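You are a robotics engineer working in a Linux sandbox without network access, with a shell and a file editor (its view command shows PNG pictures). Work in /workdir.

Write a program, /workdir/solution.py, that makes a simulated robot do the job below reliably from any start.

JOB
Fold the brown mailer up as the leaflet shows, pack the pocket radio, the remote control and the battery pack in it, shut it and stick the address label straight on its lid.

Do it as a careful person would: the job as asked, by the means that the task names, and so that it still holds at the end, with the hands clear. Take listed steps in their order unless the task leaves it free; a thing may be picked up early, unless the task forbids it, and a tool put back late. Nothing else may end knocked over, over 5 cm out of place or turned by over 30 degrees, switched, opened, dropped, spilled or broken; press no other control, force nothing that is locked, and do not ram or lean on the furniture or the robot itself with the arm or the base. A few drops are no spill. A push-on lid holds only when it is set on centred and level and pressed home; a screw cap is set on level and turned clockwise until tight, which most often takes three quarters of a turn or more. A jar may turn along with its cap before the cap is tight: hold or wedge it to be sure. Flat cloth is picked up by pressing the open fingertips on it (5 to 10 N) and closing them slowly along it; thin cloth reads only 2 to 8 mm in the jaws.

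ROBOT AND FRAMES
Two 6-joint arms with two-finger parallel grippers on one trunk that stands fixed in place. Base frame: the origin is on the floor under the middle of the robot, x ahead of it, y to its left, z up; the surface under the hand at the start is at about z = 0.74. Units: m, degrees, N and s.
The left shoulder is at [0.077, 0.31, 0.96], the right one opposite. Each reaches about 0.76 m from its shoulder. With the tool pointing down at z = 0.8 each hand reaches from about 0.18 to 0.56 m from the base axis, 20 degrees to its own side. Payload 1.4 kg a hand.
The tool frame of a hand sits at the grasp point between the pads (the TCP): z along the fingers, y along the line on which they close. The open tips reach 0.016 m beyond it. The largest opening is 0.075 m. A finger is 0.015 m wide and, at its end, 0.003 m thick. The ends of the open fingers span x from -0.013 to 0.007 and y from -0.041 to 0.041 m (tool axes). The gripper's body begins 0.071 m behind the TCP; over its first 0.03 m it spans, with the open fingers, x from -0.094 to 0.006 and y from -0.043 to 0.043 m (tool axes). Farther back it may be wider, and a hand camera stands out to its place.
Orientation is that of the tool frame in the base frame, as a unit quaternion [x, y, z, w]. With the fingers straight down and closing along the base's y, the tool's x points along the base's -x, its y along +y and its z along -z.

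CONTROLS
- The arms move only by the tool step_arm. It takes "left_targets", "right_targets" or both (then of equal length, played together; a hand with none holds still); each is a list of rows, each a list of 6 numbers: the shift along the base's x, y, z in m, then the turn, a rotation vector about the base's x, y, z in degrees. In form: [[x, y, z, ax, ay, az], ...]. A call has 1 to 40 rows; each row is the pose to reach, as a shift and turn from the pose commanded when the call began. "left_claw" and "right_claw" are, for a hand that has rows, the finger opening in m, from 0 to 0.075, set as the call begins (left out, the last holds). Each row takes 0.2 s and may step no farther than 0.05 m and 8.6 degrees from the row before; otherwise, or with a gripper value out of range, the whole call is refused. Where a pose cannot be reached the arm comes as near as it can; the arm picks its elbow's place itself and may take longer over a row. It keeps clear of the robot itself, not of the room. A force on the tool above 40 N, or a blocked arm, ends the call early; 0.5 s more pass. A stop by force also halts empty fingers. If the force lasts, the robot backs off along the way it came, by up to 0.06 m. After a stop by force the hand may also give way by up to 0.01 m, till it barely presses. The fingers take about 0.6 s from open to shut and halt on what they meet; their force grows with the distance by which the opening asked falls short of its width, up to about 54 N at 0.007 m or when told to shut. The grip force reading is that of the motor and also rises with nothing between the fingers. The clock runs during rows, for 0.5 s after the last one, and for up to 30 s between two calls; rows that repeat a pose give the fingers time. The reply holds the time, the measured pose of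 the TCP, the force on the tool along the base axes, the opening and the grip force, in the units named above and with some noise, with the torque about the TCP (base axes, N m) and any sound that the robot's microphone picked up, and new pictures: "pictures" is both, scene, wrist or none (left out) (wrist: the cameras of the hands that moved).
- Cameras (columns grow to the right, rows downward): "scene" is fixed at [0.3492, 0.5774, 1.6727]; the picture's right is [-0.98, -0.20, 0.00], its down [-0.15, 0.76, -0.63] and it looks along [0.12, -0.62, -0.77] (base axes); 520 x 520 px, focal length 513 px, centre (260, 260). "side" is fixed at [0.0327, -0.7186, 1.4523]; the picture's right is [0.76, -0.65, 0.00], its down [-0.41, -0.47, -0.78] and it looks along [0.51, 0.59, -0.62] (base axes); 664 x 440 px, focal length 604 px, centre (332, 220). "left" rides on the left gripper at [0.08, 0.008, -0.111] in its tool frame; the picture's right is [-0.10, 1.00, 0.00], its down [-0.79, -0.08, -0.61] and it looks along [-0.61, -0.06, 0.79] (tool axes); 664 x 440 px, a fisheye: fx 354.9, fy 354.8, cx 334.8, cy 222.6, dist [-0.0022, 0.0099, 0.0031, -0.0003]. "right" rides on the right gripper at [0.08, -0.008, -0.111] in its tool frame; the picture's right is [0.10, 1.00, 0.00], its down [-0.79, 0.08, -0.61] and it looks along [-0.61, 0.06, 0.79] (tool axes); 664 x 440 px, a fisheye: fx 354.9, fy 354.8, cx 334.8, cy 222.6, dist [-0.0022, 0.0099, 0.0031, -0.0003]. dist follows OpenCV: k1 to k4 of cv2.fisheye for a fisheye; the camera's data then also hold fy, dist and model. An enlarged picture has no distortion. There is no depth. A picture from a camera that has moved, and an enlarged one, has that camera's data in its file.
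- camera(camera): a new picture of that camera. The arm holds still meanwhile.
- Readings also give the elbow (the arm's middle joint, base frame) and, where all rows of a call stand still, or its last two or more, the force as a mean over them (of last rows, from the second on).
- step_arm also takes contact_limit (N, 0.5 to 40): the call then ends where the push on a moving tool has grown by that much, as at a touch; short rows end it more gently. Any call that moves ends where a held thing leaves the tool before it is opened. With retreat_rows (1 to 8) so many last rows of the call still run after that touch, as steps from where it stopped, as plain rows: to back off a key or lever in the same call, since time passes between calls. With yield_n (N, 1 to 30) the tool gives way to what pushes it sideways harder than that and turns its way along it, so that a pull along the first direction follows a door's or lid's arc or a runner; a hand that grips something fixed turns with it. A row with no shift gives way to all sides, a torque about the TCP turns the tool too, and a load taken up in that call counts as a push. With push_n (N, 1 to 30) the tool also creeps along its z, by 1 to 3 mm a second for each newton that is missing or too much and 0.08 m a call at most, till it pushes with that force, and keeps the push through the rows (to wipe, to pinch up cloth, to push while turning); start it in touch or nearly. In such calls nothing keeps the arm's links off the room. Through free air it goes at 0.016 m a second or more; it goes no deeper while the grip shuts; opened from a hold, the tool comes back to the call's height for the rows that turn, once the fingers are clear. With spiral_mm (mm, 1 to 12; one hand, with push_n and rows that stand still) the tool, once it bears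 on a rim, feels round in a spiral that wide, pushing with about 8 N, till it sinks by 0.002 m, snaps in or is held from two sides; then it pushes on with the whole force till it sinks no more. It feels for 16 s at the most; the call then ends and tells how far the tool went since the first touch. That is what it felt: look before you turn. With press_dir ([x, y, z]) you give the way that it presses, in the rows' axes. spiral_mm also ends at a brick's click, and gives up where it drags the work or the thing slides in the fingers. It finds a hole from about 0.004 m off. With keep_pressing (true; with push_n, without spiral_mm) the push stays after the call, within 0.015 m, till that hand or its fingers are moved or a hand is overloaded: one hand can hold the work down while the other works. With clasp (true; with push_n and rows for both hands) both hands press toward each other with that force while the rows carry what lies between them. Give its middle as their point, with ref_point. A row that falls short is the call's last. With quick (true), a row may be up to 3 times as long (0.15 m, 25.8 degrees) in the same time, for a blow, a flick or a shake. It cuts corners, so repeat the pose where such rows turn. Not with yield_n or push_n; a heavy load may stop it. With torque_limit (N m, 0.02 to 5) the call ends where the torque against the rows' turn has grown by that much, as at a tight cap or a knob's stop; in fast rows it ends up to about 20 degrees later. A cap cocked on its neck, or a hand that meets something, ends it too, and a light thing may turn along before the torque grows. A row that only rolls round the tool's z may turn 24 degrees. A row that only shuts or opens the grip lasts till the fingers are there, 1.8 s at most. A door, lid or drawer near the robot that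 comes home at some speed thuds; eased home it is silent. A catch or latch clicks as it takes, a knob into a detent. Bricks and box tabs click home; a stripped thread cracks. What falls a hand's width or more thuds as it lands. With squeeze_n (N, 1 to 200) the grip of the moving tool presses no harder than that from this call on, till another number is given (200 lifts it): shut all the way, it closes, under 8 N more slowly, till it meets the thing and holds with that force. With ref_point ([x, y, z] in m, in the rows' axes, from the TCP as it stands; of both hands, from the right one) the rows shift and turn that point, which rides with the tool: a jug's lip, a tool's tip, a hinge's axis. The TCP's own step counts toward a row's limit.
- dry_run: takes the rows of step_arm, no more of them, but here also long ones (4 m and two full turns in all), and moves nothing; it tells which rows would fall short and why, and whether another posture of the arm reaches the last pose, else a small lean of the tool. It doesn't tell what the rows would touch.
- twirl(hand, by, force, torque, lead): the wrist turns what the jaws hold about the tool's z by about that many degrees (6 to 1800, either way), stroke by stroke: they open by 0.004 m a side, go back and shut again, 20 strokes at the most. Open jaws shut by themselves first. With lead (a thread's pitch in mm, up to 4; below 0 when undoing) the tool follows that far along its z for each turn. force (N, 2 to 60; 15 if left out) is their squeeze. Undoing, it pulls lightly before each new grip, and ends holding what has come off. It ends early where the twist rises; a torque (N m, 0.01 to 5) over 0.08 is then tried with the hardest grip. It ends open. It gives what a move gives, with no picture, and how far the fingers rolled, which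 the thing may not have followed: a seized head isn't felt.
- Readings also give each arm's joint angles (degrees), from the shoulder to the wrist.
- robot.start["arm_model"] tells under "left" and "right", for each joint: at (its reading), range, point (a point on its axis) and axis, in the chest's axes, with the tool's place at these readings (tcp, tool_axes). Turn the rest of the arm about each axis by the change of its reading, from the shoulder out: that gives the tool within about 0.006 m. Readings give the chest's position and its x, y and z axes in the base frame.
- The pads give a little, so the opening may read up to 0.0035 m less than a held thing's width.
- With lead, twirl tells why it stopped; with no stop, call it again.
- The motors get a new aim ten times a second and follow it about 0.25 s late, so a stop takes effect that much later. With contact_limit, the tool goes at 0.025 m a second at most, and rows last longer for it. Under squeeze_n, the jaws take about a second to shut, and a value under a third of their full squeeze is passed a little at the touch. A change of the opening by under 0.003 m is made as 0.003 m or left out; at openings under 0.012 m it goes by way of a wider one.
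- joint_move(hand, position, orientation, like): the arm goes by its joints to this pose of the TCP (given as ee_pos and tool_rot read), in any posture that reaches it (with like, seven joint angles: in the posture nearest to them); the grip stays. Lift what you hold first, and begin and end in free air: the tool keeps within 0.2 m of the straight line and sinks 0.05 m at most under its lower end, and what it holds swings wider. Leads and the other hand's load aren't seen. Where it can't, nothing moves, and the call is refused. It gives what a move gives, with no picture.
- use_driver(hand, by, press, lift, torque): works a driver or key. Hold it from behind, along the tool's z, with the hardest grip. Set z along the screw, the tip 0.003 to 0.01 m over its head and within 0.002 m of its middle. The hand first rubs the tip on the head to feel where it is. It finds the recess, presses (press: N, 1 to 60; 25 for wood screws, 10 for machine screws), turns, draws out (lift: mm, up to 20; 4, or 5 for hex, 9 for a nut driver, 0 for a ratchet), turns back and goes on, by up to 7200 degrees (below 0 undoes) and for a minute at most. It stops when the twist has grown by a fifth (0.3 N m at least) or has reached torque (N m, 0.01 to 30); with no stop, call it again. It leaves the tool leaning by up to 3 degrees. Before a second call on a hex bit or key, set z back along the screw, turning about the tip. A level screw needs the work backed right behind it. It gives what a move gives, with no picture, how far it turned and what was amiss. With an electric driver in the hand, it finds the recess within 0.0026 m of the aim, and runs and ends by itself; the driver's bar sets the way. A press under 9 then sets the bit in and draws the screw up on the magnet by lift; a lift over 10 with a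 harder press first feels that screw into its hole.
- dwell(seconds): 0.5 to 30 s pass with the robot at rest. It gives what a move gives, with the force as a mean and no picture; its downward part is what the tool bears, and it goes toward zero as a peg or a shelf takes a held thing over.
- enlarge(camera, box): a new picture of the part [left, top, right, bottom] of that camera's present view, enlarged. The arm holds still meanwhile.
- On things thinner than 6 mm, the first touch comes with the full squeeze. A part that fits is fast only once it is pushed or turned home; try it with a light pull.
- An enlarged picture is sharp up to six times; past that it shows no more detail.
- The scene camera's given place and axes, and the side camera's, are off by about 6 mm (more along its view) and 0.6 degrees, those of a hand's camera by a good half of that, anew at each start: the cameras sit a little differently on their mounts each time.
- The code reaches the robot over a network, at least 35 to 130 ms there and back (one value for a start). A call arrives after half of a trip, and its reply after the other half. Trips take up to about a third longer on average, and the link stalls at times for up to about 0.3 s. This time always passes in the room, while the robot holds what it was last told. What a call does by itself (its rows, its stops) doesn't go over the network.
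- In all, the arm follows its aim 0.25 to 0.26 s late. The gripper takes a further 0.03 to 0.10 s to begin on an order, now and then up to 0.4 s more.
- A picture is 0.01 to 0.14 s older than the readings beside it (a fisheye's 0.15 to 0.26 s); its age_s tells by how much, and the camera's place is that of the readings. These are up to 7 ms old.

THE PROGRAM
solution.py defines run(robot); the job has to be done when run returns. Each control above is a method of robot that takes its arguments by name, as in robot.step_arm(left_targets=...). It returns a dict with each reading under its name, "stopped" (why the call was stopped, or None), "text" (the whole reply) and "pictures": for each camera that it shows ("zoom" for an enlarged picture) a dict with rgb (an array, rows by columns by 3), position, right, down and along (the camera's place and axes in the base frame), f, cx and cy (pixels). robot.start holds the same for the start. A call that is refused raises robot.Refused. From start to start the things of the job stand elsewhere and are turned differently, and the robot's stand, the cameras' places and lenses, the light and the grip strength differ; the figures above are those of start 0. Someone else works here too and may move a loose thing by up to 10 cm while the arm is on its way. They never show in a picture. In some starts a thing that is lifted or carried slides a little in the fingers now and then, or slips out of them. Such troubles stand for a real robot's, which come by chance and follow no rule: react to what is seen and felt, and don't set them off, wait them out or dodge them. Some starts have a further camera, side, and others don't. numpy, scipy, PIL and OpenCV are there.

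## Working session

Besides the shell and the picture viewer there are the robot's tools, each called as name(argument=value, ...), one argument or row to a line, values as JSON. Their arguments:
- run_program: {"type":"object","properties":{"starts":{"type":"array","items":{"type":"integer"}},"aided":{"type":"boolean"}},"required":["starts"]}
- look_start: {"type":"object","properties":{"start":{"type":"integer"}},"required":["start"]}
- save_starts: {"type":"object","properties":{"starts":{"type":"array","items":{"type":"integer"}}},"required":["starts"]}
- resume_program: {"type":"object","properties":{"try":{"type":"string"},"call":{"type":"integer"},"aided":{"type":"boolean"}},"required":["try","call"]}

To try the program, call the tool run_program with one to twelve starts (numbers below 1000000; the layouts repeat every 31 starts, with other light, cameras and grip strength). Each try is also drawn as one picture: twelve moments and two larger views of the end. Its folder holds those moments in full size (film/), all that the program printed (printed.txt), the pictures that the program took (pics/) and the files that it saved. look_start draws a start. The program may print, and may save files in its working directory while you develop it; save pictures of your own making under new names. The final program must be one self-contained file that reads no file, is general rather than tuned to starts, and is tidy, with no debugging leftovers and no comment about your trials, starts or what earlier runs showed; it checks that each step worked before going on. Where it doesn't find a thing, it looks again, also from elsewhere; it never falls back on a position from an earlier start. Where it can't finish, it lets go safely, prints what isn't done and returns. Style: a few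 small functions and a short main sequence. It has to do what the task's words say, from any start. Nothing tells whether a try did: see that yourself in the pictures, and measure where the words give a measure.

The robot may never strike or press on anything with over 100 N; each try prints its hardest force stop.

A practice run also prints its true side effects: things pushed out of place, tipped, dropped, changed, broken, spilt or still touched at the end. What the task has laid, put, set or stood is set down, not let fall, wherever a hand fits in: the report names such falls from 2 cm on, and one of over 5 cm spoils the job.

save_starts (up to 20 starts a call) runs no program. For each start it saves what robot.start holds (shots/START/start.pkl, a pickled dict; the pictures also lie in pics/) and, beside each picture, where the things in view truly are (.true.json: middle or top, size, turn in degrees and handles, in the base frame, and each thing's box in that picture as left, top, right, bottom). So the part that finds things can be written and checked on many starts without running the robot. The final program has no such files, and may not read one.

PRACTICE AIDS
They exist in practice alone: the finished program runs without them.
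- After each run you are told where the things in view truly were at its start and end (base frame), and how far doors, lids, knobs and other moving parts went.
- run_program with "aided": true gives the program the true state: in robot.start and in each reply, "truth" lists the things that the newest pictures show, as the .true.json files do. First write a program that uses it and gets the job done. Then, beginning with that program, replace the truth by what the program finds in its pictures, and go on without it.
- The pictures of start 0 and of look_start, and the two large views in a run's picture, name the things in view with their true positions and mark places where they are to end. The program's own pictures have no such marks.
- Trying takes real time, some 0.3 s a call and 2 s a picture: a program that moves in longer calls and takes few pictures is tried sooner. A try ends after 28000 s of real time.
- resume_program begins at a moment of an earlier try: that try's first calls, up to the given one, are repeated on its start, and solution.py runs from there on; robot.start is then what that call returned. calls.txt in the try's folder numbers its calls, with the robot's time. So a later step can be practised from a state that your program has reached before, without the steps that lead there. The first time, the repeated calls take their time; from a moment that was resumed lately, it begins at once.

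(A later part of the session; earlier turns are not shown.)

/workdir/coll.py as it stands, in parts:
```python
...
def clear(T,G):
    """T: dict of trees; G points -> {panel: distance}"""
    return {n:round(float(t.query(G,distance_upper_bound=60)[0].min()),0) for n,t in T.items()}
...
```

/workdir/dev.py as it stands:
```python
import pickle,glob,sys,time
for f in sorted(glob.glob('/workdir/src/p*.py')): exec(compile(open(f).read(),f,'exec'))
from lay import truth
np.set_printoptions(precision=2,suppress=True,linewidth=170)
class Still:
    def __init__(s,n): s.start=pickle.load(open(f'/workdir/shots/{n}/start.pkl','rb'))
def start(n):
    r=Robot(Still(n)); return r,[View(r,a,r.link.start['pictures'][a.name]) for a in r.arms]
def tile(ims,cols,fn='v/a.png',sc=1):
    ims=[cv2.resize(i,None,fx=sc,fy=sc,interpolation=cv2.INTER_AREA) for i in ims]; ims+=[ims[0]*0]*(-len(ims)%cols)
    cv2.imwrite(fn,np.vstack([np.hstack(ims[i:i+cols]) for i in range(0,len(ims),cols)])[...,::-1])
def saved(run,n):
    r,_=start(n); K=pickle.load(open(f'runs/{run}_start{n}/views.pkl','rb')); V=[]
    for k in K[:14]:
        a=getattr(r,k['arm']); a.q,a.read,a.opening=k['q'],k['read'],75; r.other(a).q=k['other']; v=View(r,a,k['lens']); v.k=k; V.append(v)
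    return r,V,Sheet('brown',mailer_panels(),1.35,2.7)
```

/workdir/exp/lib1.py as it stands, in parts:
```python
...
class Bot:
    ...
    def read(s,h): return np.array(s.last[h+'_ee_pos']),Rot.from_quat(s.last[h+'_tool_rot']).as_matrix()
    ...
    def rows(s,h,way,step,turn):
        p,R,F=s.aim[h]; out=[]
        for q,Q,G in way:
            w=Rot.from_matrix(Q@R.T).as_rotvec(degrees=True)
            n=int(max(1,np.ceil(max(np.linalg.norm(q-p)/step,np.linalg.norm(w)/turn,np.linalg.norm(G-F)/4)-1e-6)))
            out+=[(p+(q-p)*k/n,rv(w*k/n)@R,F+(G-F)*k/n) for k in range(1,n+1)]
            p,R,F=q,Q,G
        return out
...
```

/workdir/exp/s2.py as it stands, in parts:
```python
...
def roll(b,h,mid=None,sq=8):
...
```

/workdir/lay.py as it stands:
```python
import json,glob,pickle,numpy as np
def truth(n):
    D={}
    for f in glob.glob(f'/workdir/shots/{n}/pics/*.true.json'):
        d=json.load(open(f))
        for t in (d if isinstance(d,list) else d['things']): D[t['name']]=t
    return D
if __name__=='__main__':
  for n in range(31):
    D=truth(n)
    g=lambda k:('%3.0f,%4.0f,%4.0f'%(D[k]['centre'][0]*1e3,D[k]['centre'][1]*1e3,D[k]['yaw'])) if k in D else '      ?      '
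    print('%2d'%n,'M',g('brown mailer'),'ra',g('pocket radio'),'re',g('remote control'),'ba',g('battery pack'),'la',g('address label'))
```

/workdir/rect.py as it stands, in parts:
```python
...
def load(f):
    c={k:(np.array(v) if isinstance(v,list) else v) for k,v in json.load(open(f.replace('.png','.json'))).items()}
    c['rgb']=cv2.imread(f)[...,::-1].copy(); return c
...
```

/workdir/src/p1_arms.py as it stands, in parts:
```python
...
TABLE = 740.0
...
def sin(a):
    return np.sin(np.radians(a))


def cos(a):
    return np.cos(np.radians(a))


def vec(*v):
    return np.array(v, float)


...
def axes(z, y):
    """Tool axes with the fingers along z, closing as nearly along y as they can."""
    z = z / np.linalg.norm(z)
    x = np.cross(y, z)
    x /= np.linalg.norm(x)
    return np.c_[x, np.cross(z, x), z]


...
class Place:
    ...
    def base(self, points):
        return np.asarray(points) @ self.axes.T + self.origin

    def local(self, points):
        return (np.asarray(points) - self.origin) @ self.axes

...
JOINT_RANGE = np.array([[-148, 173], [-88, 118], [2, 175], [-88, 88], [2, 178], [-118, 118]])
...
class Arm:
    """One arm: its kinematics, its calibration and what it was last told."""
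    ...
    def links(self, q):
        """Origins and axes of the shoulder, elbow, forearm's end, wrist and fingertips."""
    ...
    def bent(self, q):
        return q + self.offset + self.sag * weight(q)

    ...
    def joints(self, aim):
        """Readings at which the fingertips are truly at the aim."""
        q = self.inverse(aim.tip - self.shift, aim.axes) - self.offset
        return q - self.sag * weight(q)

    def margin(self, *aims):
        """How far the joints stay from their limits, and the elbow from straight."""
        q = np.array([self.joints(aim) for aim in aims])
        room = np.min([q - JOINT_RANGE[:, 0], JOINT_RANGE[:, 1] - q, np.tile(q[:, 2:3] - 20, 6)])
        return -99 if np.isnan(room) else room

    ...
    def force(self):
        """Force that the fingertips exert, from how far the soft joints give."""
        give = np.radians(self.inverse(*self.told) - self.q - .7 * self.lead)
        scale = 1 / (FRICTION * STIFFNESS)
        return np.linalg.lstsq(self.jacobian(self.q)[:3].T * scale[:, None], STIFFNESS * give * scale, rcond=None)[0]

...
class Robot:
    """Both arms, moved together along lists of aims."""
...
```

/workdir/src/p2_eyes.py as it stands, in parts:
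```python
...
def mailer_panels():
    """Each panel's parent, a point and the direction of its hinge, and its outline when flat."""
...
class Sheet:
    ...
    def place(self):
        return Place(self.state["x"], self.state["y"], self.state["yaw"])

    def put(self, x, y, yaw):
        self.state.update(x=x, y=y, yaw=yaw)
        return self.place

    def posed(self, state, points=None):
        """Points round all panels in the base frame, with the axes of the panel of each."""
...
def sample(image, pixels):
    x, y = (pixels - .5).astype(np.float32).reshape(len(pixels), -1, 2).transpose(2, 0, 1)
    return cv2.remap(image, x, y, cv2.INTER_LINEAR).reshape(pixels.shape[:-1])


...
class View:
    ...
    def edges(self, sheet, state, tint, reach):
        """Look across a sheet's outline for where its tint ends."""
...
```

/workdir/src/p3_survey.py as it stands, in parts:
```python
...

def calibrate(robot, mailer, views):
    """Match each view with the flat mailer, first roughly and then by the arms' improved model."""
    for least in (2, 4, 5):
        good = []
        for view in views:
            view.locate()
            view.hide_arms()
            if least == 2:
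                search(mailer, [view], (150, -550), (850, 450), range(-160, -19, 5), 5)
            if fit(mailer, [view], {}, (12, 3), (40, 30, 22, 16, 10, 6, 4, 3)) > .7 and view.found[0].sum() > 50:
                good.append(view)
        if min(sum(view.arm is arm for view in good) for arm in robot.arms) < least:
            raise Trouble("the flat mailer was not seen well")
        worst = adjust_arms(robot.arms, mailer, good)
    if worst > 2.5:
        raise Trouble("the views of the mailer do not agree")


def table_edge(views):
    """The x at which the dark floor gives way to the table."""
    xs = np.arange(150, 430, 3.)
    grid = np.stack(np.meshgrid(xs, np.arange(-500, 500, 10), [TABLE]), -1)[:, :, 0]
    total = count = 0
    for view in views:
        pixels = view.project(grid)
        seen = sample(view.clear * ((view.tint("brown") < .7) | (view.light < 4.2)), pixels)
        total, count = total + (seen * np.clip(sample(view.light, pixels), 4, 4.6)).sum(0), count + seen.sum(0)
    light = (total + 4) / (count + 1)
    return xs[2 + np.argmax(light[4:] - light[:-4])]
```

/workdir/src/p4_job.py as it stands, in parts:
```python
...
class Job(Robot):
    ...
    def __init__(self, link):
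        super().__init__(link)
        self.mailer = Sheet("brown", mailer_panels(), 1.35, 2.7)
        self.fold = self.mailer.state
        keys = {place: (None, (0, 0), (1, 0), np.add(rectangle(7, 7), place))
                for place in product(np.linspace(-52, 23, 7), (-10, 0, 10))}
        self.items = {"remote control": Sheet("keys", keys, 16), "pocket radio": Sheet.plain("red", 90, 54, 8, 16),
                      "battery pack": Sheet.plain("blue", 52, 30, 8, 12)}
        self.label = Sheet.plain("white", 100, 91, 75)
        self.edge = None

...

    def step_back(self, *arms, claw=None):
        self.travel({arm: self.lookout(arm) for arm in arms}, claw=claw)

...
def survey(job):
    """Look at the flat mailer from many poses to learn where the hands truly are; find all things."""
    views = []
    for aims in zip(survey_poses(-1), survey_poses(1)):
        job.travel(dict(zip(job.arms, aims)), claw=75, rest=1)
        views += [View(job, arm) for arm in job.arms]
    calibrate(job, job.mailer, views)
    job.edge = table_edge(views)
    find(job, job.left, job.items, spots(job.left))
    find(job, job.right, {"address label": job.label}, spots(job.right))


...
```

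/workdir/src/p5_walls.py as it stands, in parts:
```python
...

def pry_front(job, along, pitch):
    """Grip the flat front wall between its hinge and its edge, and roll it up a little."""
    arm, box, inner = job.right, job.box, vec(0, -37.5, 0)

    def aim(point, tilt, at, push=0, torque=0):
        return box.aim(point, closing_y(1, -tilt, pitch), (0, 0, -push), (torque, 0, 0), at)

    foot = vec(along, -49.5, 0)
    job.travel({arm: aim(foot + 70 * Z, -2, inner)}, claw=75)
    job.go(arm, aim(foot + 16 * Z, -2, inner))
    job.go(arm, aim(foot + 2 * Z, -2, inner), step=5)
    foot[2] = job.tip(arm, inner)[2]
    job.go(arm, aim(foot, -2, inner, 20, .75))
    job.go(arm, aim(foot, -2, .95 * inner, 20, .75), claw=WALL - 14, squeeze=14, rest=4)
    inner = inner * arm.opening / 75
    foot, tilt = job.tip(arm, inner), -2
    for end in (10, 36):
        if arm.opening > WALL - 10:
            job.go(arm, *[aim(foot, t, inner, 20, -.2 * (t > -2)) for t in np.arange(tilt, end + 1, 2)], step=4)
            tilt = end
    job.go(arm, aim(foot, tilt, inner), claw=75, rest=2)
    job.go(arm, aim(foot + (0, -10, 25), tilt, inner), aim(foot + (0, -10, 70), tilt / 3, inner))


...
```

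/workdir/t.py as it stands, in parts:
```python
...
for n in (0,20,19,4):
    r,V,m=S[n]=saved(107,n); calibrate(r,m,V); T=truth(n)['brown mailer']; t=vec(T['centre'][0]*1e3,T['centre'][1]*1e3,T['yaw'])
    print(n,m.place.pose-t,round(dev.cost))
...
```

```bash
cd /workdir && for n in 26 27 28 29 30 31 32 38 41 42 43 46 48; do echo "## e$n"; cat exp/e$n.py; done; cat dry.py coll.py
```

```text
## e26
FROM='065'
def run(robot):
    b=start14(robot); W=b.W; b.locate()
    grab_front(b,'right',X=50,th=86,to=83,r=30); unhold(b,'left',.09); G=holder(b,'right',50)
    b.go(left=[W((-220,40,140),z=tilt(40,10),y=(0,1,0)),W((-220,40,140),z=tilt(45,10),y=(-1,0,0))]); b.go(right=[G(83,0)])
    b.M=rv([0,0,-90]); b.c=np.array([.385,-.075,.74]); b.go(right=[G(83,0)],step=.01); b.go(right=[G(83,10)],hold=1); b.locate(); print(b.c,tip(b,'right')); G=holder(b,'right',tip(b,'right')[0])
    back_ear(b,'left',49,z=32)
    b.go(left=[W((-150,-20,140),z=tilt(35,20),y=(-1,0,0))])
    ear_push(b,'left',-1,83,-45,156)
    b.go(left=[W((-200,-20,130),z=tilt(35,20),y=(-1,0,0))]); b.locate(); G=holder(b,'right',tip(b,'right')[0])
    outer_up(b,'left',G); allang(b); b.locate()
    b.go(right=[holder(b,'right',tip(b,'right')[0])(86,0)]); letgo(b,'right'); b.go(right=[W((200,-20,150),z=tilt(30,180),y=(0,-1,0))],left=[W((-150,-40,190),z=tilt(30,0),y=(0,1,0))]); b.locate(); allang(b)
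    grab_front(b,'left',X=40,th=86,to=83,r=30); G=holder(b,'left',-40); b.go(left=[G(83,0)])
    b.M=rv([0,0,-88]); b.c=np.array([.385,.02,.74]); b.go(left=[G(83,0)],step=.015); b.go(left=[G(83,10)],hold=1); b.locate(); print(b.c,tip(b,'left')); G=holder(b,'left',tip(b,'left')[0])
    b.go(right=[W((220,40,140),z=tilt(45,170),y=(-1,0,0))])
    back_ear(b,'right',47,z=32,top=150)
    b.go(right=[W((150,-20,140),z=tilt(35,160),y=(-1,0,0))])
    ear_push(b,'right',-1,83,-45,150)
    b.go(right=[W((200,-20,130),z=tilt(35,160),y=(-1,0,0))]); b.locate(); G=holder(b,'left',tip(b,'left')[0])
    outer_up(b,'right',G); b.go(left=[G(87,10)]); allang(b); b.locate()
## e27
FROM='066'
def run(robot):
    b=start14(robot); W=b.W; E=ear_holder(b,'right',a=24,hh=42)
    b.go(right=[E(45,out=130,X=104),E(45,out=50,X=104),E(45,X=104)],right_claw=.035); b.go(right=[E(45,X=100)],right_claw=0,squeeze_n=200,hold=3); print(b.last['right_opening'],tip(b,'right'))
    b.go(right=[E(t,(t-45)/2.5) for t in range(50,81,5)],hold=2); print(tip(b,'right')); allang(b)
    b.go(left=[holder(b,'left',tip(b,'left')[0])(95,5)],hold=8); b.go(left=[holder(b,'left',tip(b,'left')[0])(87,0)])
    letgo(b,'left',.11); b.go(left=[W((-200,-20,180),z=tilt(35,0),y=(0,1,0)),W((-225,-15,170),z=tilt(35,20),y=(-1,0,0))]); b.locate(); allang(b)
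    P,show=roll(b,'left',dict(right=[E(94,18,X=96)])); allang(b)
    P,show=SP(b,'left',-40,22)
    b.go(left=[P(95,26,0)],left_claw=.016,hold=3); show('loose')
    b.go(left=[P(95,25,0)],left_claw=0,squeeze_n=3,hold=8); show('sq3')
    for F in (10,20,28): b.go(left=[P(95,19,0,F=(0,-F))],hold=2); show(F); print(b.last['left_ft_force'])
    allang(b)
## e28
FROM='067'
def run(robot):
    b=start14(robot); W=b.W; E=ear_holder(b,'right',a=24,hh=42)
    P,show=roll(b,'left',dict(right=[E(96,18,X=96)])); allang(b)
    P,show=SP(b,'left',-40,22)
    b.go(left=[P(95,26,0)],left_claw=.016,hold=3); show('loose')
    b.go(left=[P(95,25,0)],left_claw=0,squeeze_n=3,hold=8); show('sq3')
    for F in (10,20,28): b.go(left=[P(95,19,0,F=(0,-F))],hold=2); show(F); print(b.last['left_ft_force'])
    allang(b)
## e29
FROM='069'
def run(robot):
    b=start14(robot); W=b.W; b.locate(); X=-tip(b,'left')[0]
    def go(tag,way,**k):
        r=b.go(left=way,**k); print(tag,round(r['left_ft_force'][2]),end=' '); show('')
    P,show=SP(b,'left',-45,25)
    go('loose',[P(X,28,0)],left_claw=.013,hold=3)
    go('sq',[P(95,26,0)],left_claw=0,squeeze_n=20,hold=4)
    go('sq3',[P(95,26,0)],left_claw=0,squeeze_n=3,hold=4)
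    for F in (8,16,24,30): go(F,[P(95,19,0,F=(0,-F))],hold=4)
    for sq in (8,16): go(('sq',sq),[P(95,19,0,F=(0,-30))],left_claw=0,squeeze_n=sq,hold=4)
    go('sq3',[P(95,19,0,F=(0,-30))],left_claw=0,squeeze_n=3,hold=4)
    for l in (-4,-8,4): go(('lean',l),[P(95-l*.9,19,l,F=(0,-30))],hold=4)
## e30
FROM='070'
def run(robot):
    b=start14(robot); W=b.W
    letgo(b,'right',0,.025); p,Q,F=b.aim['right']; P,show=SP(b,'right',-42,15); b.go(right=[P(96,65,0),P(96,110,0,Y=0),W((150,-15,170),z=tilt(35,160),y=(-1,0,0))])
    P,show=SP(b,'left',-35,10)
    b.go(left=[P(96,30,0)],left_claw=.03,hold=4); show('free'); allang(b); b.locate(); P,show=SP(b,'left',-35,10)
    b.go(left=[P(95,35,0)],left_claw=0,squeeze_n=200,hold=3); b.go(left=[P(95,35,0,F=(0,-12))]); show('anchor')
    h='right'; P,show=SP(b,h)
    b.go(**{h:[P(235,165,35),P(250,100,45),P(240,55,50),P(195,50,50),P(180,85,50)],h+'_claw':0})
    b.go(**{h:[P(140,95,50,F=(-1.5,0)),P(102,105,50,F=(-2,0))]},step=.012); show('90')
    b.go(**{h:[P(102,105,50,70,F=(-2,0))],h+'_claw':.07},step=.012,hold=1); show('open',70)
    def A(be,F=2):
        x,z=92+45*cd(90+be),70+45*sd(90+be); l=np.interp(be,[50,90,120,150,180],[50,35,22,10,0]); x=min(x,89); w=min(70,(100-x)/cd(l)); return P(x,z+np.interp(be,[100,150,180],[0,6,8]),l,w,F=(-F*cd(be),-F*sd(be)-1))
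    b.go(**{h:[P(80,104,50,70,F=(-2,0)),A(55)]},step=.012); show('in',70)
    b.go(**{h:[A(70),A(85),A(100)],h+'_claw':.06},step=.012); show('turn',60)
    for B in ((110,120,130),(140,150,160),(170,180,180)):
        r=b.go(**{h:[A(x,0) for x in B],h+'_claw':0},squeeze_n=20,step=.006,hold=2); show(B[-1])
    for l,F in ((0,8),(-4,12),(-8,12),(-12,12),(-12,20)):
        b.go(**{h:[P(95-l*.6,30,l,F=(0,-F))]},hold=2); show((l,F))
    allang(b)
## e31
FROM='072'
def run(robot):
    b=start14(robot); W=b.W; h='right'; P,show=SP(b,h)
    for sq in (35,200):
        b.go(right=[P(93,33,0)],right_claw=0,squeeze_n=sq,hold=4); show(sq)
    if b.last['right_opening']>.012:
        for l in (4,8): b.go(right=[P(95-l*.6,35,l)],hold=2); show(l)
    b.go(right=[P(95,30,0)],right_claw=0,squeeze_n=20,hold=2); show('20')
    for l,F in ((0,8),(-4,12),(-8,12),(-12,12),(-12,20)):
        b.go(**{h:[P(95-l*.6,30,l,F=(0,-F))]},hold=2); show((l,F))
    allang(b)
## e32
FROM='073'
def run(robot):
    b=start14(robot); W=b.W; h='right'; P,show=SP(b,h)
    b.go(right=[P(95,32,-6)],right_claw=.03,hold=2); b.go(right=[P(94,30,3)],hold=3); show('free')
    b.go(right=[P(94,30,3)],right_claw=0,squeeze_n=200,hold=3); show('sq')
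    for l,F in ((-2,12),(-6,15),(-10,15)):
        b.go(**{h:[P(95-l*.6,30,l,F=(0,-F))]},hold=2); show((l,F))
    b.go(right=[P(95,32,-2)],right_claw=.03,hold=3); show('free')
    letgo(b,'left',.09); b.go(right=[P(95,120,0)]); allang(b); b.locate(); print(b.c,b.M[:2,0])
    b.go(right=[W((200,-30,200),z=tilt(30,170),y=(-1,0,0))],left=[W((-200,-30,200),z=tilt(20,10),y=(-1,0,0))])
    b.c0=b.c; b.M0=b.M
    R=frame((np.sin(.9),-.1,-np.cos(.9)),(0,1,0)); b.go(right=[(np.array([.33,-.43,.87]),R,np.zeros(6))]); b.r.camera(camera='right')
    R=frame((np.sin(.2),0,-np.cos(.2)),(0,1,0)); b.go(right=[(np.array([.46,-.43,.87]),R,np.zeros(6))]); b.r.camera(camera='right')
    zoom(b,'side',np.array([.44,-.43,.8]),.09); zoom(b,'scene',np.array([.44,-.43,.8]),.09)
## e38
FROM='074'
def run(robot):
    b=start14(robot); W=b.W; P,show=SP(b,'right'); b.ang=dict(TRAY)
    b.go(right=[W((250,-30,200),z=tilt(20,170),y=(-1,0,0)),P(95,120,0),P(95,34,0)],right_claw=.035); b.go(right=[P(95,34,0),P(95,34,0,F=(0,-8))],right_claw=0,squeeze_n=200,hold=3); del b.ang
    lid_back(b,'left',to=-30); b.ang=dict(TRAY,lid=-11); b.go(left=[W((-200,-30,200),z=tilt(20,10),y=(-1,0,0))])
    b.c=np.array([.395,-.01,.74]); b.M=rv([0,0,-83]); b.go(right=[P(95,34,0)],step=.015)
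    letgo(b,'right',.09); b.go(right=[W((270,-30,200),z=tilt(20,170),y=(-1,0,0))]); b.locate()
    pack(b,(.462,.275),-116+90,38,(-10,0),-15)
    pack(b,(.336,.222),-84+90,54,(-10,2),-15,16)
    pack(b,(.545,.192),-96+90,30,(-10,2),-15,32,roll=15)
    b.go(left=[W((-220,-10,200),z=tilt(25,10),y=(0,1,0))],right=[W((220,-10,200),z=tilt(25,170),y=(0,-1,0))]); b.locate()
    b.M=b.M@rv([0,0,-3]); wings(b,-11)
## e41
FROM='088'
def run(robot):
    b=start14(robot); b.locate(); tuck(b,'right',46,80)
## e42
FROM='086'
def run(robot):
    b=start14(robot); b.locate(); shut(b)
## e43
FROM='093'
def run(robot):
    b=start14(robot); b.locate(); fork(b)
## e46
FROM='094'
def run(robot):
    b=start14(robot); c,M=np.array([.400,-.009,.74]),rv([0,0,-87]); b.c,b.M=c,M
    b.go(right=[b.W((150,-40,150),z=(0,.2,-1),y=(-1,0,0)),b.W((300,-20,170),**HL(25,20))],right_claw=.026)
    if pick_label(b): b.c,b.M=c,M; put_label(b)
## e48
FROM='104'
def full(b):
    for c in ('scene','side'):
        for t in zoom(b,c,b.P(20,0,70),.09).get('truth',[]):
            if 'address' in t['name']: print({k:v for k,v in t.items() if k!='box'})
def run(robot):
    b=start14(robot); b.c=np.array([.402,-.008,.74]); W=b.W; H=HL(60,20)
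    b.ang=dict(TRAY,lid=90,flap=88,wingL=88,wingR=88)
    L=lambda X,Y,z,F=0:W((X,Y,z),F=(0,0,-F),z=(.55,.0,-1),y=(0,-1,0) if 0 else (-1,0,0))
    L=lambda X,Y,z,F=0:W((X,Y,z),F=(0,0,-F),**HH(-1,-35,-5))
    b.go(left=[L(-100,20,130),L(30,15,100),L(30,15,78)],left_claw=0); b.go(left=[L(30,15,69),L(30,15,69,10)],step=.004,hold=3); lab(b,'press',b.P(20,0,70))
    b.go(right=[W((62,-32,79),**H)],right_claw=.008,hold=5); lab(b,'open',b.P(20,0,70))
    for y in (-40,-48,-56,-64):
        b.go(right=[W((62,y,79),**H)],step=.004,hold=2); lab(b,y,b.P(20,0,70))
    b.go(right=[W((75,-65,110),**HL(45,20)),W((150,-40,150),**HL(25,20))],hold=2); full(b)
    b.go(left=[L(30,15,69),L(30,15,100),L(-100,20,130)],step=.01); full(b)
"""offline dry run of solution.py with an ideal arm (reach / row-size check)"""
import sys,pickle,runpy,io,contextlib,numpy as np,os
from scipy.spatial.transform import Rotation as Rot
class R:
    Refused=RuntimeError
    def __init__(s,n):
        s.start=pickle.load(open(f'/workdir/shots/{n}/start.pkl','rb')); s.st={k:v for k,v in s.start.items() if k!='pictures'}; s.n=0
    def step_arm(s,**k):
        s.n+=1
        for h in('left','right'):
            if h+'_targets' in k:
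                T=np.array([[0]*6]+k[h+'_targets']); d=np.linalg.norm(np.diff(T[:,:3],axis=0),axis=1).max()
                r=Rot.from_rotvec(T[:,3:],degrees=True); a=np.degrees((r[1:]*r[:-1].inv()).magnitude()).max()
                assert d<=.05 and a<=8.6,(d,a)
                s.st[h+'_ee_pos']=np.array(s.st[h+'_ee_pos'])+T[-1,:3]; s.st[h+'_tool_rot']=(r[-1]*Rot.from_quat(s.st[h+'_tool_rot'])).as_quat()
        return dict(s.st,pictures=s.start['pictures'])
    def check(s,b,P,kw):
        import coll,inspect
        from scipy.spatial import cKDTree
        s.w=getattr(s,'w',None) or {h:s.st[h+'_opening']*1e3 for h in('left','right')}
        for h in s.w: s.w[h]=kw.get(h+'_claw',s.w[h]/1e3)*1e3
        if not hasattr(b,'ang'): return
        best={}; n=len(next(iter(P.values())))
        for i in range(n):
            A=b.ang(i/max(1,n-1)) if callable(b.ang) else b.ang
            if i==0 or callable(b.ang): T=coll.trees(A)
            G={h:coll.armpts(h,*(P[h][i] if h in P else b.aim[h])[:2],max(s.w[h],3)) for h in s.w}
            for h in P:
                for nm,g,lim in zip(('fing','hand','arm'),G[h],(2,12,15)):
                    g=(g-b.c*1e3)@b.M; d=coll.clear(T,g); d['table']=round(g[:,2].min())
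                    for k,v in d.items():
                        if v<=lim: best[h[0]+nm+':'+k]=min(best.get(h[0]+nm+':'+k,(99,)),(v,i))
            v=round(cKDTree(np.vstack(G['left'])).query(np.vstack(G['right']),distance_upper_bound=40)[0].min(),0)
            if v<35: best['LR']=min(best.get('LR',(99,)),(v,i))
        f=[x for x in inspect.stack() if x.function not in('check','go','<lambda>')][0]
        if best: print(f.function,f.lineno,'n=%d'%n,' '.join('%s=%d@%d'%(k,*v) for k,v in best.items()),file=sys.stderr)
    def __getattr__(s,n):
        if n=='w': raise AttributeError
        return s.ga(n)
    def ga(s,n):
        def f(**k): s.n+=1; return dict(s.st,pictures=dict(s.start['pictures'],zoom=s.start['pictures']['side']))
        return f
sys.path.insert(0,'/workdir'); os.makedirs('/tmp/dry',exist_ok=True); os.chdir('/tmp/dry')
r=R(14)
if len(sys.argv)>1:
    import re
    F=re.findall(r"FROM='(\d+)'",open('/workdir/solution.py').read())[-1]
    t=[float(l.split()[1]) for l in open(f'/workdir/runs/{F}_start14/calls.txt') if l.split()[0]==sys.argv[1]][0]+.06
    S=[x for x in pickle.load(open(f'/workdir/runs/{F}_start14/state.pkl','rb')) if x[0]<=t]
    r.st.update(pickle.loads(S[-1][1])[5]); r.st.pop('truth',0); r.start.update(r.st); r.start['time_s']=t
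with contextlib.redirect_stdout(io.StringIO()): runpy.run_path('/workdir/solution.py')['run'](r)
print('dry ok',r.n,'calls')
"""design aid: clearance between gripper and card, in the box frame (mm)"""
import numpy as np, cv2
from scipy.spatial import cKDTree
exec(open('/workdir/exp/lib1.py').read()); exec(open('/workdir/exp/model.py').read())
def boxpts(lo,hi,d=5):
    g=[np.linspace(a,b,max(2,int((b-a)/d)+1)) for a,b in zip(lo,hi)]; P=np.stack(np.meshgrid(*g),-1).reshape(-1,3)
    return P[((P<=np.array(lo)+1e-6)|(P>=np.array(hi)-1e-6)).any(1)]
def grip(w,h='right'):
    F=[]
    for s in (-1,1):
        P=[]
        for z in np.arange(16,-58,-3.):
            x0=np.interp(-z,[-16,0,20,35,45,50,60],[-6,-24,-43,-58,-75,-93,-93]); t=np.interp(-z,[-16,10,55],[2.5,5,22])
            P+=[(x,s*(w/2+y),z-16) for x in np.linspace(x0,5.5,max(2,int((5.5-x0)/4))) for y in (0,t)]
        F.append(np.array(P))
    B=boxpts((-97,-48,-101),(6,48,-76)); a=np.radians(np.arange(0,360,15))
    C=np.array([(-44.4+30*np.cos(t),30*np.sin(t),z) for t in a for z in np.arange(-215,-100,8)])
    cy=-8 if h=='right' else 8; K=boxpts((66,cy-13,-150),(94,cy+13,-122)); R=np.array([(x,cy,-136) for x in range(-18,70,5)])
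    return F[0],F[1],np.r_[B,C,K,R]
_PP={}
for n,(_,_,_,P) in PANELS.items():
    P=np.array(P,np.float32); lo,hi=P.min(0),P.max(0); G=np.stack(np.meshgrid(np.arange(lo[0],hi[0],3),np.arange(lo[1],hi[1],3)),-1).reshape(-1,2)
    G=G[[cv2.pointPolygonTest(P,(float(x),float(y)),False)>=0 for x,y in G]]
    E=np.concatenate([np.linspace(a,b,int(np.linalg.norm(b-a)/2)+2) for a,b in zip(P,np.roll(P,-1,0))]); G=np.r_[G,E]; _PP[n]=np.c_[G,np.zeros(len(G))]
def card(ang):
    F=panel_frames(ang); return {n:_PP[n]@R.T+t*1e3+[0,0,1.3] for n,(R,t) in F.items()}
def place(G,tip,R): return G@R.T+tip
def clear(T,G):
    """T: dict of trees; G points -> {panel: distance}"""
    return {n:round(float(t.query(G,distance_upper_bound=60)[0].min()),0) for n,t in T.items()}
def trees(ang,skip=()): return {n:cKDTree(p) for n,p in card(ang).items() if n not in skip}
def near(T,G,k=3):
    d=clear(T,G); d['table']=round(float(G[:,2].min()),0); return ' '.join('%s:%.0f'%(n,v) for n,v in sorted(d.items(),key=lambda x:x[1])[:k])
def draw(ang,Gs,fn='v/a.png',views=((0,0),(90,0),(0,90),(35,25))):
    C=card(ang); out=[]
    for az,el in views:
        R=rv([el-90,0,0])@rv([0,0,-az]); im=np.full((420,520,3),255,np.uint8)
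        for P,col in [(p,(60+hash(n)%90,120+hash(n)%60,190)) for n,p in C.items()]+[(g,((40,40,40),(200,60,60),(60,160,60))[i%3]) for i,g in enumerate(Gs)]:
            u=(P-[0,30,90])@R.T*.8; u=np.c_[260+u[:,0],210-u[:,1]].astype(int); ok=(u>=0).all(1)&(u[:,0]<520)&(u[:,1]<420); im[u[ok,1],u[ok,0]]=col
        out.append(im)
    cv2.imwrite(fn,np.vstack([np.hstack(out[:2]),np.hstack(out[2:])]))
def reach(h,tip,R,c,yaw):
    M=rv([0,0,yaw]); Q=M@R; return margin(h,np.array([*c,.74])+M@tip/1e3-Q@TIP,Q)
def chain(h,q):
    sg=1 if h=='right' else -1
    R=rv([0,0,sg*q[0]]); p=np.array([.06,-sg*.3,.96])+R@[.02,0,0]; out=[(p,R)]
    for a,L in ((q[1],.264),(q[2]-13.76,.2522),(q[3]+13.76,.0739)):
        R=R@rv([0,a,0]); p=p+R[:,2]*L; out.append((p,R))
    return out
_A=np.radians(np.arange(0,360,20))
_MOT=np.array([(x,r*np.cos(t),r*np.sin(t)) for t in _A for x in np.arange(-92,31,8) for r in ((30,15) if x==-92 else (30,))])
_J4=np.array([(32*np.cos(t),y,32*np.sin(t)) for t in _A for y in np.arange(-36,37,9)]+[(25*np.cos(t),25*np.sin(t),z) for t in _A for z in range(0,70,10)])
_FA=np.array([(30*np.cos(t),30*np.sin(t),z) for t in _A for z in range(20,250,12)])
def armpts(h,p,R,w):
    """base-frame point sets in mm: fingers, hand, wrist+forearm"""
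    f0,f1,B=grip(w,h); q=ik(h,p-R@TIP,R); C=chain(h,q)
    return np.r_[f0,f1]@R.T+p*1e3,B@R.T+p*1e3,np.r_[_MOT@C[3][1].T+C[3][0]*1e3,_J4@C[2][1].T+C[2][0]*1e3,_FA@C[1][1].T+C[1][0]*1e3]
```

```bash
cd /workdir && cat > dv/base.py <<'EOF'


import pickle, time, sys, glob, traceback, copy
np.set_printoptions(precision=1, suppress=True, linewidth=200)
LOG=open('log.txt','w',buffering=1)
def log(*a): print(*a,file=LOG)
def short(n): return ''.join(w[0].upper() if w in('left','right') else w[:2] for w in n.split())
class Link:
    def __init__(s, r): s.r=r; s.start=r.start; s.Refused=r.Refused; s.n=0; s.truth={}; s.last=r.start; s.pics=0
    def __getattr__(s, n):
        if n.startswith('__'): raise AttributeError(n)
        def f(**k):
            a=getattr(s.r,n)(**k); s.last=a; s.n+=1; s.pics+=len(a.get('pictures') or ())
            if a.get('pictures'): s.truth.update({t['name']:t for t in a.get('truth') or ()})
            return a
        return f
def true_folds(T):
    D={}
    for n,t in T.items():
        if 'now' in t:
            n=n[13:].replace(' wall top',' top').replace(' wall','').replace('tuck ','').replace('lid wing','wing'); D[n]=t['now']
    return D
def where():
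    return '<'.join('%s:%d'%(f.name,f.lineno) for f in traceback.extract_stack()[::-1] if f.name not in('where','play','move','go','both','travel','dlook','dplay','run','<module>','<lambda>','attempt','dfind') and 'solution' in f.filename)
def dump(job):
    link,job.link=job.link,None
    try: return pickle.dumps({k:v for k,v in job.__dict__.items()})
    finally: job.link=link
_look,_play,_View,_find=Job.look,Robot.play,View,find
SEEN=[]; CASES=[]
class View(_View):
    def __init__(s,robot,arm,picture=None):
        super().__init__(robot,arm,picture); SEEN.append(dict(arm=arm.name,lens={k:v for k,v in s.lens.items() if k!='rgb'},jpg=cv2.imencode('.png',s.lens['rgb'])[1]))
def dlook(job,*a,**k):
    job.link.truth={}; SEEN.clear(); before=dump(job); b=dict(job.fold); t=time.process_time(); err=None
    try: r=_look(job,*a,**k)
    except Trouble as e: err=e
    T=job.link.truth; F=true_folds(T); m=T.get('brown mailer')
    CASES.append(dict(job=before,seen=list(SEEN),truth=copy.deepcopy(T),where=where(),after=dict(job.fold)))
    txt=' '.join('%s=%.0f>%.0f(%s)~%.0f'%(short(n),b[n],job.fold[n],'%.0f'%F[n] if n in F else '?',job.mailer.doubt.get(n,0)) for n in job.mailer.panels if abs(job.fold[n])>2.5 or abs(F.get(n,0))>2.5)
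    log('LOOK',len(CASES)-1,'#%d'%job.link.n,where(),'m%.2f'%getattr(job,'match',0),'%.1fs'%(time.process_time()-t),vec(b['x'],b['y'],b['yaw']),'>',job.box.pose,'err',job.box.pose-vec(m['centre'][0]*1e3,m['centre'][1]*1e3,m['yaw']) if m else '?',txt)
    if err: raise err
    return r
Job.look=dlook
def dfind(job,arm,things,*a):
    job.link.truth={}; SEEN.clear(); before=dump(job)
    try: return _find(job,arm,things,*a)
    finally:
        T=job.link.truth; CASES.append(dict(job=before,seen=list(SEEN),truth=copy.deepcopy(T),where=where()))
        for n,t in things.items(): log('FIND',len(CASES)-1,len(SEEN),n,t.place.pose,t.place.pose-vec(*np.array(T[n]['centre'][:2])*1e3,T[n]['yaw']) if n in T else '?')
find=dfind
def dplay(job,rows,options):
    e=''
    try: _play(job,rows,options)
    except Trouble as x: e='!! '+str(x); raise
    finally:
        log('  #%d t%.0f'%(job.link.n,job.link.last['time_s']),where(),*['%s%s>%s o%.1f f%s s%.0f'%(a.name[0].upper(),job.box.local(rows[a][-1].tip).round().astype(int),job.tip(a).round().astype(int),a.opening,(job.box.axes.T@a.force()).round().astype(int),a.strain) for a in rows],job.link.last.get('heard') or '',e)
Robot.play=dplay
def drive(r,FROM=None,upto=99,steps=None):
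    job=Job(Link(r)); first=0; marks=[]; t0=time.time()
    if r.start['time_s']>0:
        for f in glob.glob(f'/workdir/runs/{FROM}_*/marks.pkl'):
            for t,k,n,state,pos in pickle.load(open(f,'rb')):
                if abs(t-r.start['time_s'])<.06 and np.allclose(pos,r.start['left_ee_pos'],atol=3e-4): job.__dict__.update(pickle.loads(state),link=job.link); first=k; job.link.n=n
        assert first,'no mark'
    try:
        for k,step in list(enumerate(STEPS))[first:upto] if steps is None else enumerate(steps,first):
            log('STEP',k,step.__name__); attempt(job,step)
            marks.append((job.link.last['time_s'],k+1,job.link.n,dump(job),job.link.last['left_ee_pos'])); log('MARK',k+1,'call',job.link.n,'t',job.link.last['time_s'],'real %.0f'%(time.time()-t0),'pics',job.link.pics)
        print('all done',job.link.n,'calls')
    except Trouble as e: print('FAILED',k,step.__name__,e); log('FAILED',e)
    except Exception: traceback.print_exc(file=sys.stdout)
    pickle.dump(marks,open('marks.pkl','wb')); pickle.dump(CASES,open('cases.pkl','wb'))
EOF
cat > dv/all.py <<'EOF'
def run(r): drive(r)
EOF
cat > src/p9_main.py <<'EOF'


def attempt(job, step):
    step(job)


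STEPS = [survey, lay_out, raise_front, raise_back, overbend_front]
EOF
cat > dry.py <<'EOF'
"""offline dry run with ideal arms: reach and clearance over the layouts.  dry.py [-v] [layouts]"""
import sys,traceback,collections
from dev import *
import dev
from scipy.spatial import cKDTree
G=dev.__dict__
def boxpts(lo,hi,d=6):
    g=[np.linspace(a,b,max(2,int((b-a)/d)+1)) for a,b in zip(lo,hi)]; P=np.stack(np.meshgrid(*g),-1).reshape(-1,3)
    return P[((P<=np.array(lo)+1e-6)|(P>=np.array(hi)-1e-6)).any(1)]
_F=[]
for z in np.arange(16,-58,-4.):
    x0=np.interp(-z,[-16,0,20,35,45,50,60],[-6,-24,-43,-58,-75,-93,-93]); t=np.interp(-z,[-16,10,55],[2.5,5,22])
    _F+=[(x,y,z-16) for x in np.linspace(x0,5.5,max(2,int((5.5-x0)/6))) for y in (0,t)]
_F=np.array(_F); _A=np.radians(np.arange(0,360,24))
_B=np.r_[boxpts((-97,-48,-101),(6,48,-76),10),[(-44.4+30*np.cos(t),30*np.sin(t),z) for t in _A for z in np.arange(-215,-100,12)]]
_K=np.r_[boxpts((66,-13,-150),(94,13,-122),9),[(x,0,-136) for x in range(-18,70,8)]]
_MOT=np.array([(x,r*np.cos(t),r*np.sin(t)) for t in _A for x in np.arange(-92,31,12) for r in ((30,15) if x==-92 else (30,))])
_J4=np.array([(32*np.cos(t),y,32*np.sin(t)) for t in _A for y in np.arange(-36,37,12)]+[(25*np.cos(t),25*np.sin(t),z) for t in _A for z in range(0,70,15)])
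_FA=np.array([(30*np.cos(t),30*np.sin(t),z) for t in _A for z in range(20,250,16)])
def cloud(arm,q,w):
    C=arm.links(arm.bent(q)); p,R=C[-1]; f=_F+Y*max(w,0)/2; T=lambda P,k:P@C[k][1].T+C[k][0]
    return T(np.r_[f,f*(1,-1,1)],4),T(np.r_[_B,_K-8*arm.side*Y],4),np.r_[T(_MOT,3),T(_J4,2),T(_FA,1)]
_PP={}
for n,(_,_,_,P) in mailer_panels().items():
    P=np.array(P,np.float32); lo,hi=P.min(0),P.max(0); g=np.stack(np.meshgrid(np.arange(lo[0],hi[0],4),np.arange(lo[1],hi[1],4)),-1).reshape(-1,2)
    g=g[[cv2.pointPolygonTest(P,(float(x),float(y)),False)>=0 for x,y in g]]
    E=np.concatenate([np.linspace(a,b,int(np.linalg.norm(b-a)/3)+2) for a,b in zip(P,np.roll(P,-1,0))]); g=np.r_[g,E]; _PP[n]=np.c_[g,np.zeros(len(g))]
def card(sheet):
    s=copy.copy(sheet); s.owner=np.concatenate([[k]*len(p) for k,p in enumerate(_PP.values())]); P=s.posed(s.state,np.concatenate(list(_PP.values())))[0]; return P,s.owner
import copy
NAMES=list(_PP); SZ={'remote control':(124,38,16),'pocket radio':(90,54,16),'battery pack':(52,30,16)}
def where(): return '<'.join('%s:%d'%(f.name,f.lineno) for f in traceback.extract_stack()[::-1] if f.name not in('where','play','move','go','both','travel','press','step_back','let_go','<lambda>','attempt') and '/src/' in f.filename)
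REP=collections.defaultdict(dict)
def note(w,what,v): d=REP[w,what]; d[N]=min(d.get(N,999),round(v))
def play(job,rows,options):
    w=where(); st=[f.name for f in traceback.extract_stack()]; free='travel' in st or getattr(job,'check',0)
    for a in rows:
        m=a.margin(*rows[a])
        if m<4: note(w,a.name[0]+' margin',m)
        if m<.5: note(w,'q',int(np.argmin(np.min([np.minimum(a.joints(x)-JOINT_RANGE[:,0],JOINT_RANGE[:,1]-a.joints(x)) for x in rows[a]],0)))+1)
    job.rows+=len(next(iter(rows.values()))); job.calls+=1
    for a in job.arms:
        if a.name+'_claw' in options:
            c=options[a.name+'_claw']*1e3; a.opening=c if c>0 else job.shut_on(a,st)
    P,own=card(job.mailer); T=cKDTree(P)
    O={'feeder':job.label.place.base(boxpts((-60,-21,0),(60,100,75),10))} if not getattr(job,'no_feeder',0) else {}
    for n,s in SZ.items():
        if n in job.items: O[n.split()[-1]]=job.items[n].place.base(boxpts((-s[0]/2,-s[1]/2,0),(s[0]/2,s[1]/2,16),8))
    O={k:cKDTree(v) for k,v in O.items()}
    for k,t in O.items():
        d=t.query(P[P[:,2]<TABLE+(80 if k=='feeder' else 20)],distance_upper_bound=30)[0].min()
        if d<6 and job.calls>job.calls0: note(w.split('<')[-1].split(':')[0],'card:'+k,d)
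    n=len(next(iter(rows.values())))
    for i in sorted({*range(0,n,2),n-1}):
        for a in rows:
            q=a.joints(rows[a][i]); a.aim=rows[a][i]
            if not np.isnan(q).any(): a.q=q
        C={a:cloud(a,a.q,a.opening) for a in job.arms}
        for a in rows:
            for nm,g,lim in zip(('fing','hand','arm'),C[a],(4,8,10)):
                nm=a.name[0]+nm
                if nm[1:]!='fing' or free:
                    d,j=T.query(g,distance_upper_bound=20)
                    if d.min()<lim: note(w,nm+':'+NAMES[own[j[d.argmin()]]],d.min())
                    if g[:,2].min()-TABLE<lim: note(w,nm+':table',g[:,2].min()-TABLE)
                for k,t in O.items():
                    d=t.query(g,distance_upper_bound=30)[0].min()
                    if d<12 and not(nm[1:]=='fing' and ('pack' in w or 'label' in w or 'pick' in w)): note(w,nm+':'+k,d)
                d=np.linalg.norm(np.maximum(0,np.c_[g[:,0]-143,abs(g[:,2]-830)-20]),axis=1).min()
                if d<32: note(w,nm+':body',d)
                h=g[g[:,2]<950]
                if len(h) and np.linalg.norm(h[:,:2]-a.shoulder[:2],axis=1).min()<135: note(w,nm+':shoulder',np.linalg.norm(h[:,:2]-a.shoulder[:2],axis=1).min())
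                if g[g[:,2]<TABLE+200,0].max(initial=0)>650: note(w,nm+':leaflet',0)
        d=cKDTree(np.vstack(C[job.left])).query(np.vstack(C[job.right]),distance_upper_bound=60)[0].min()
        if d<40: note(w,'LR',d)
    for a in rows: a.read=a.told=a.links(a.q)[-1]; a.strain=0
Robot.play=play; Robot.settle=lambda *a,**k:None; Arm.force=lambda s:np.zeros(3)
Job.look=lambda job,*a,**k:None
Job.shut_on=lambda job,a,st:60 if 'pry_front' in st else 0 if 'press' in st else 8.5 if 'lock' in ' '.join(st) else 2
G['View']=lambda *a:None; G['calibrate']=lambda *a:None; G['table_edge']=lambda v:EDGE; G['search']=G['fit']=lambda *a,**k:1
try: exec(open('/workdir/dryfix.py').read())
except FileNotFoundError: pass
EDGES=pickle.load(open('/workdir/edges.pkl','rb'))
args=[a for a in sys.argv[1:] if a[0]!='-']; opt=[a[1:] for a in sys.argv[1:] if a[0]=='-']
for N in list(map(int,args)) or range(31):
    job=Job(Still(N)); job.link.Refused=KeyError; D=truth(N); job.rows=job.calls=0; job.calls0=999; EDGE=EDGES[N]
    for n,t in {'brown mailer':job.mailer,'address label':job.label,**job.items}.items(): t.put(D[n]['centre'][0]*1e3,D[n]['centre'][1]*1e3,D[n]['yaw'])
    for step in STEPS:
        try: step(job)
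        except Trouble as e: note(step.__name__,'TROUBLE '+str(e)[:30],0); break
        if step is STEPS[1]: job.calls0=job.calls
print('calls',job.calls,'rows',job.rows)
for (w,what),d in REP.items():
    if opt and not any(o in w for o in opt): continue
    v=sorted(d.items(),key=lambda x:x[1]); print(w,what,'n=%d'%len(v),' '.join('%d:%d'%x for x in v[:4]))
EOF
cat > /tmp/e.py <<'EOF'
import sys; sys.path.insert(0,'/workdir')
from dev import *
E={}
for n in range(31):
    r,V=start(n); p=r.link.start['pictures']['scene']; xs=np.arange(150,430,2.)
    g=np.stack(np.meshgrid(xs,np.arange(-500,500,10),[TABLE]),-1)[:,:,0]/1e3-p['position']
    u=np.stack([g@p['right'],g@p['down']],-1)/(g@p['along'])[...,None]*p['f']+(p['cx'],p['cy'])
    L=np.median(sample(p['rgb'].astype(np.float32).mean(-1),u),0); E[n]=xs[2+np.argmax(L[4:]-L[:-4])]
    print(n,E[n],table_edge(V),round(truth(n)['brown mailer']['centre'][0]*1e3),end=' | ')
pickle.dump(E,open('edges.pkl','wb'))
EOF
python3 /tmp/e.py
```

```text
0 302.0 279.0 453 | 1 190.0 189.0 327 | 2 290.0 288.0 409 | 3 244.0 156.0 389 | 4 200.0 183.0 308 | 5 276.0 297.0 434 | 6 290.0 303.0 429 | 7 240.0 222.0 378 | 8 250.0 246.0 412 | 9 238.0 216.0 421 | 10 306.0 162.0 421 | 11 282.0 156.0 466 | 12 188.0 195.0 339 | 13 268.0 309.0 459 | 14 240.0 231.0 376 | 15 246.0 255.0 368 | 16 190.0 186.0 378 | 17 352.0 333.0 458 | 18 202.0 177.0 362 | 19 218.0 201.0 333 | 20 260.0 342.0 478 | 21 246.0 237.0 374 | 22 202.0 174.0 308 | 23 196.0 162.0 301 | 24 196.0 195.0 317 | 25 280.0 276.0 397 | 26 200.0 186.0 391 | 27 190.0 204.0 314 | 28 188.0 180.0 309 | 29 254.0 246.0 378 | 30 258.0 261.0 420 | 
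```

```bash
cd /workdir && cat > /tmp/e.py <<'EOF'
import sys; sys.path.insert(0,'/workdir')
from dev import *
E=pickle.load(open('edges.pkl','rb'))
for n in (0,19,20,4):
    r,V,m=saved(107,n); calibrate(r,m,V); print(n,E[n],table_edge(V),m.place.pose,truth(n)['brown mailer']['centre'])
EOF
(python3 /tmp/e.py &) ; time python3 dry.py
```

```text
0 302.0 291.0 [ 445.61 -149.8  -129.75] [0.453, -0.14, 0.741]
19 218.0 186.0 [325.46  56.87 -60.68] [0.333, 0.057, 0.741]
20 260.0 342.0 [477.6   21.39 -96.37] [0.478, 0.022, 0.741]
4 200.0 189.0 [ 304.63 -175.21  -98.81] [0.308, -0.177, 0.741]
calls 83 rows 566
lay_out TROUBLE the left arm can't reach [545. n=1 0:0
drag_flat:27<lay_out:43 rhand:shoulder n=3 28:109 4:115 18:120
drag_flat:28<lay_out:43 rhand:shoulder n=3 28:103 4:108 23:132
drag_flat:28<lay_out:43 rhand:body n=4 28:21 4:27 24:28 27:30
drag_flat:29<lay_out:43 rhand:body n=4 28:22 4:27 24:29 27:31
drag_flat:29<lay_out:43 rhand:shoulder n=3 28:103 4:108 23:132
lay_out TROUBLE the right arm can't reach [ 46 n=1 6:0
lay_out TROUBLE the left arm can't reach [519. n=1 9:0
raise_front card:control n=1 12:1
raise_back card:control n=2 12:1 28:1
lay_out:38 rfing:shoulder n=2 18:108 24:130
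lay_out:38 rhand:shoulder n=2 18:101 24:122
pinch_front:86<raise_front:106 rhand:shoulder n=1 18:128
pinch_front:87<raise_front:106 rhand:shoulder n=1 18:125
pinch_front:87<raise_front:106 rarm:shoulder n=1 18:131
pinch_front:88<raise_front:106 rhand:shoulder n=1 18:122
pinch_front:88<raise_front:106 rarm:shoulder n=1 18:124
pinch_front:89<raise_front:106 rhand:shoulder n=1 18:122
pinch_front:89<raise_front:106 rarm:shoulder n=1 18:124
pinch_front:91<raise_front:106 rhand:shoulder n=1 18:126
pinch_front:91<raise_front:106 rarm:shoulder n=1 18:127
slide:137<raise_back:160 rhand:shoulder n=1 18:134
steady:143<slide:139<raise_back:160 rhand:shoulder n=1 18:134
lay_out:38 lfing:shoulder n=1 19:101
lay_out:38 lhand:shoulder n=1 19:93
drag_flat:27<lay_out:43 lhand:shoulder n=1 19:118
drag_flat:28<lay_out:43 lhand:body n=2 23:13 22:28
drag_flat:29<lay_out:43 lhand:body n=2 23:13 22:29
overbend_front card:control n=1 28:1
real	0m59.231s
user	0m54.021s
sys	0m2.328s
```

```bash
cd /workdir && cat > /tmp/e.py <<'EOF'
import sys; sys.path.insert(0,'/workdir')
from dev import *
E=pickle.load(open('edges.pkl','rb')); ims=[]
for n in range(31):
    p=Still(n).start['pictures']['scene']; xs=np.arange(150,430,2.)
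    g=np.stack(np.meshgrid(xs,np.arange(-500,500,8),[TABLE]),-1)[:,:,0]/1e3-p['position']
    u=np.stack([g@p['right'],g@p['down']],-1)/(g@p['along'])[...,None]*p['f']+(p['cx'],p['cy'])
    I=np.stack([sample(p['rgb'][...,c].astype(np.float32),u) for c in range(3)],-1).astype(np.uint8).copy()
    L=np.percentile(I[...,2].astype(float),70,axis=0); L=np.log(L); E[n]=xs[2+np.argmax(L[4:]-L[:-4])]
    I[::4,int((E[n]-150)/2)]=(0,255,0); cv2.putText(I,'%d %d'%(n,E[n]),(2,12),0,.4,(255,255,0)); ims.append(I)
tile(ims,8); pickle.dump(E,open('edges.pkl','wb')); print({n:(int(E[n]),round(truth(n)['brown mailer']['centre'][0]*1e3-E[n])) for n in E})
EOF
python3 /tmp/e.py
```

```text
{0: (300, 153), 1: (190, 137), 2: (284, 125), 3: (244, 145), 4: (200, 108), 5: (276, 158), 6: (288, 141), 7: (240, 138), 8: (250, 162), 9: (238, 183), 10: (164, 257), 11: (280, 186), 12: (188, 151), 13: (264, 195), 14: (238, 138), 15: (244, 124), 16: (190, 188), 17: (352, 106), 18: (204, 158), 19: (196, 137), 20: (346, 132), 21: (246, 128), 22: (202, 106), 23: (194, 107), 24: (196, 121), 25: (268, 129), 26: (198, 193), 27: (190, 124), 28: (190, 119), 29: (254, 124), 30: (260, 160)}
```

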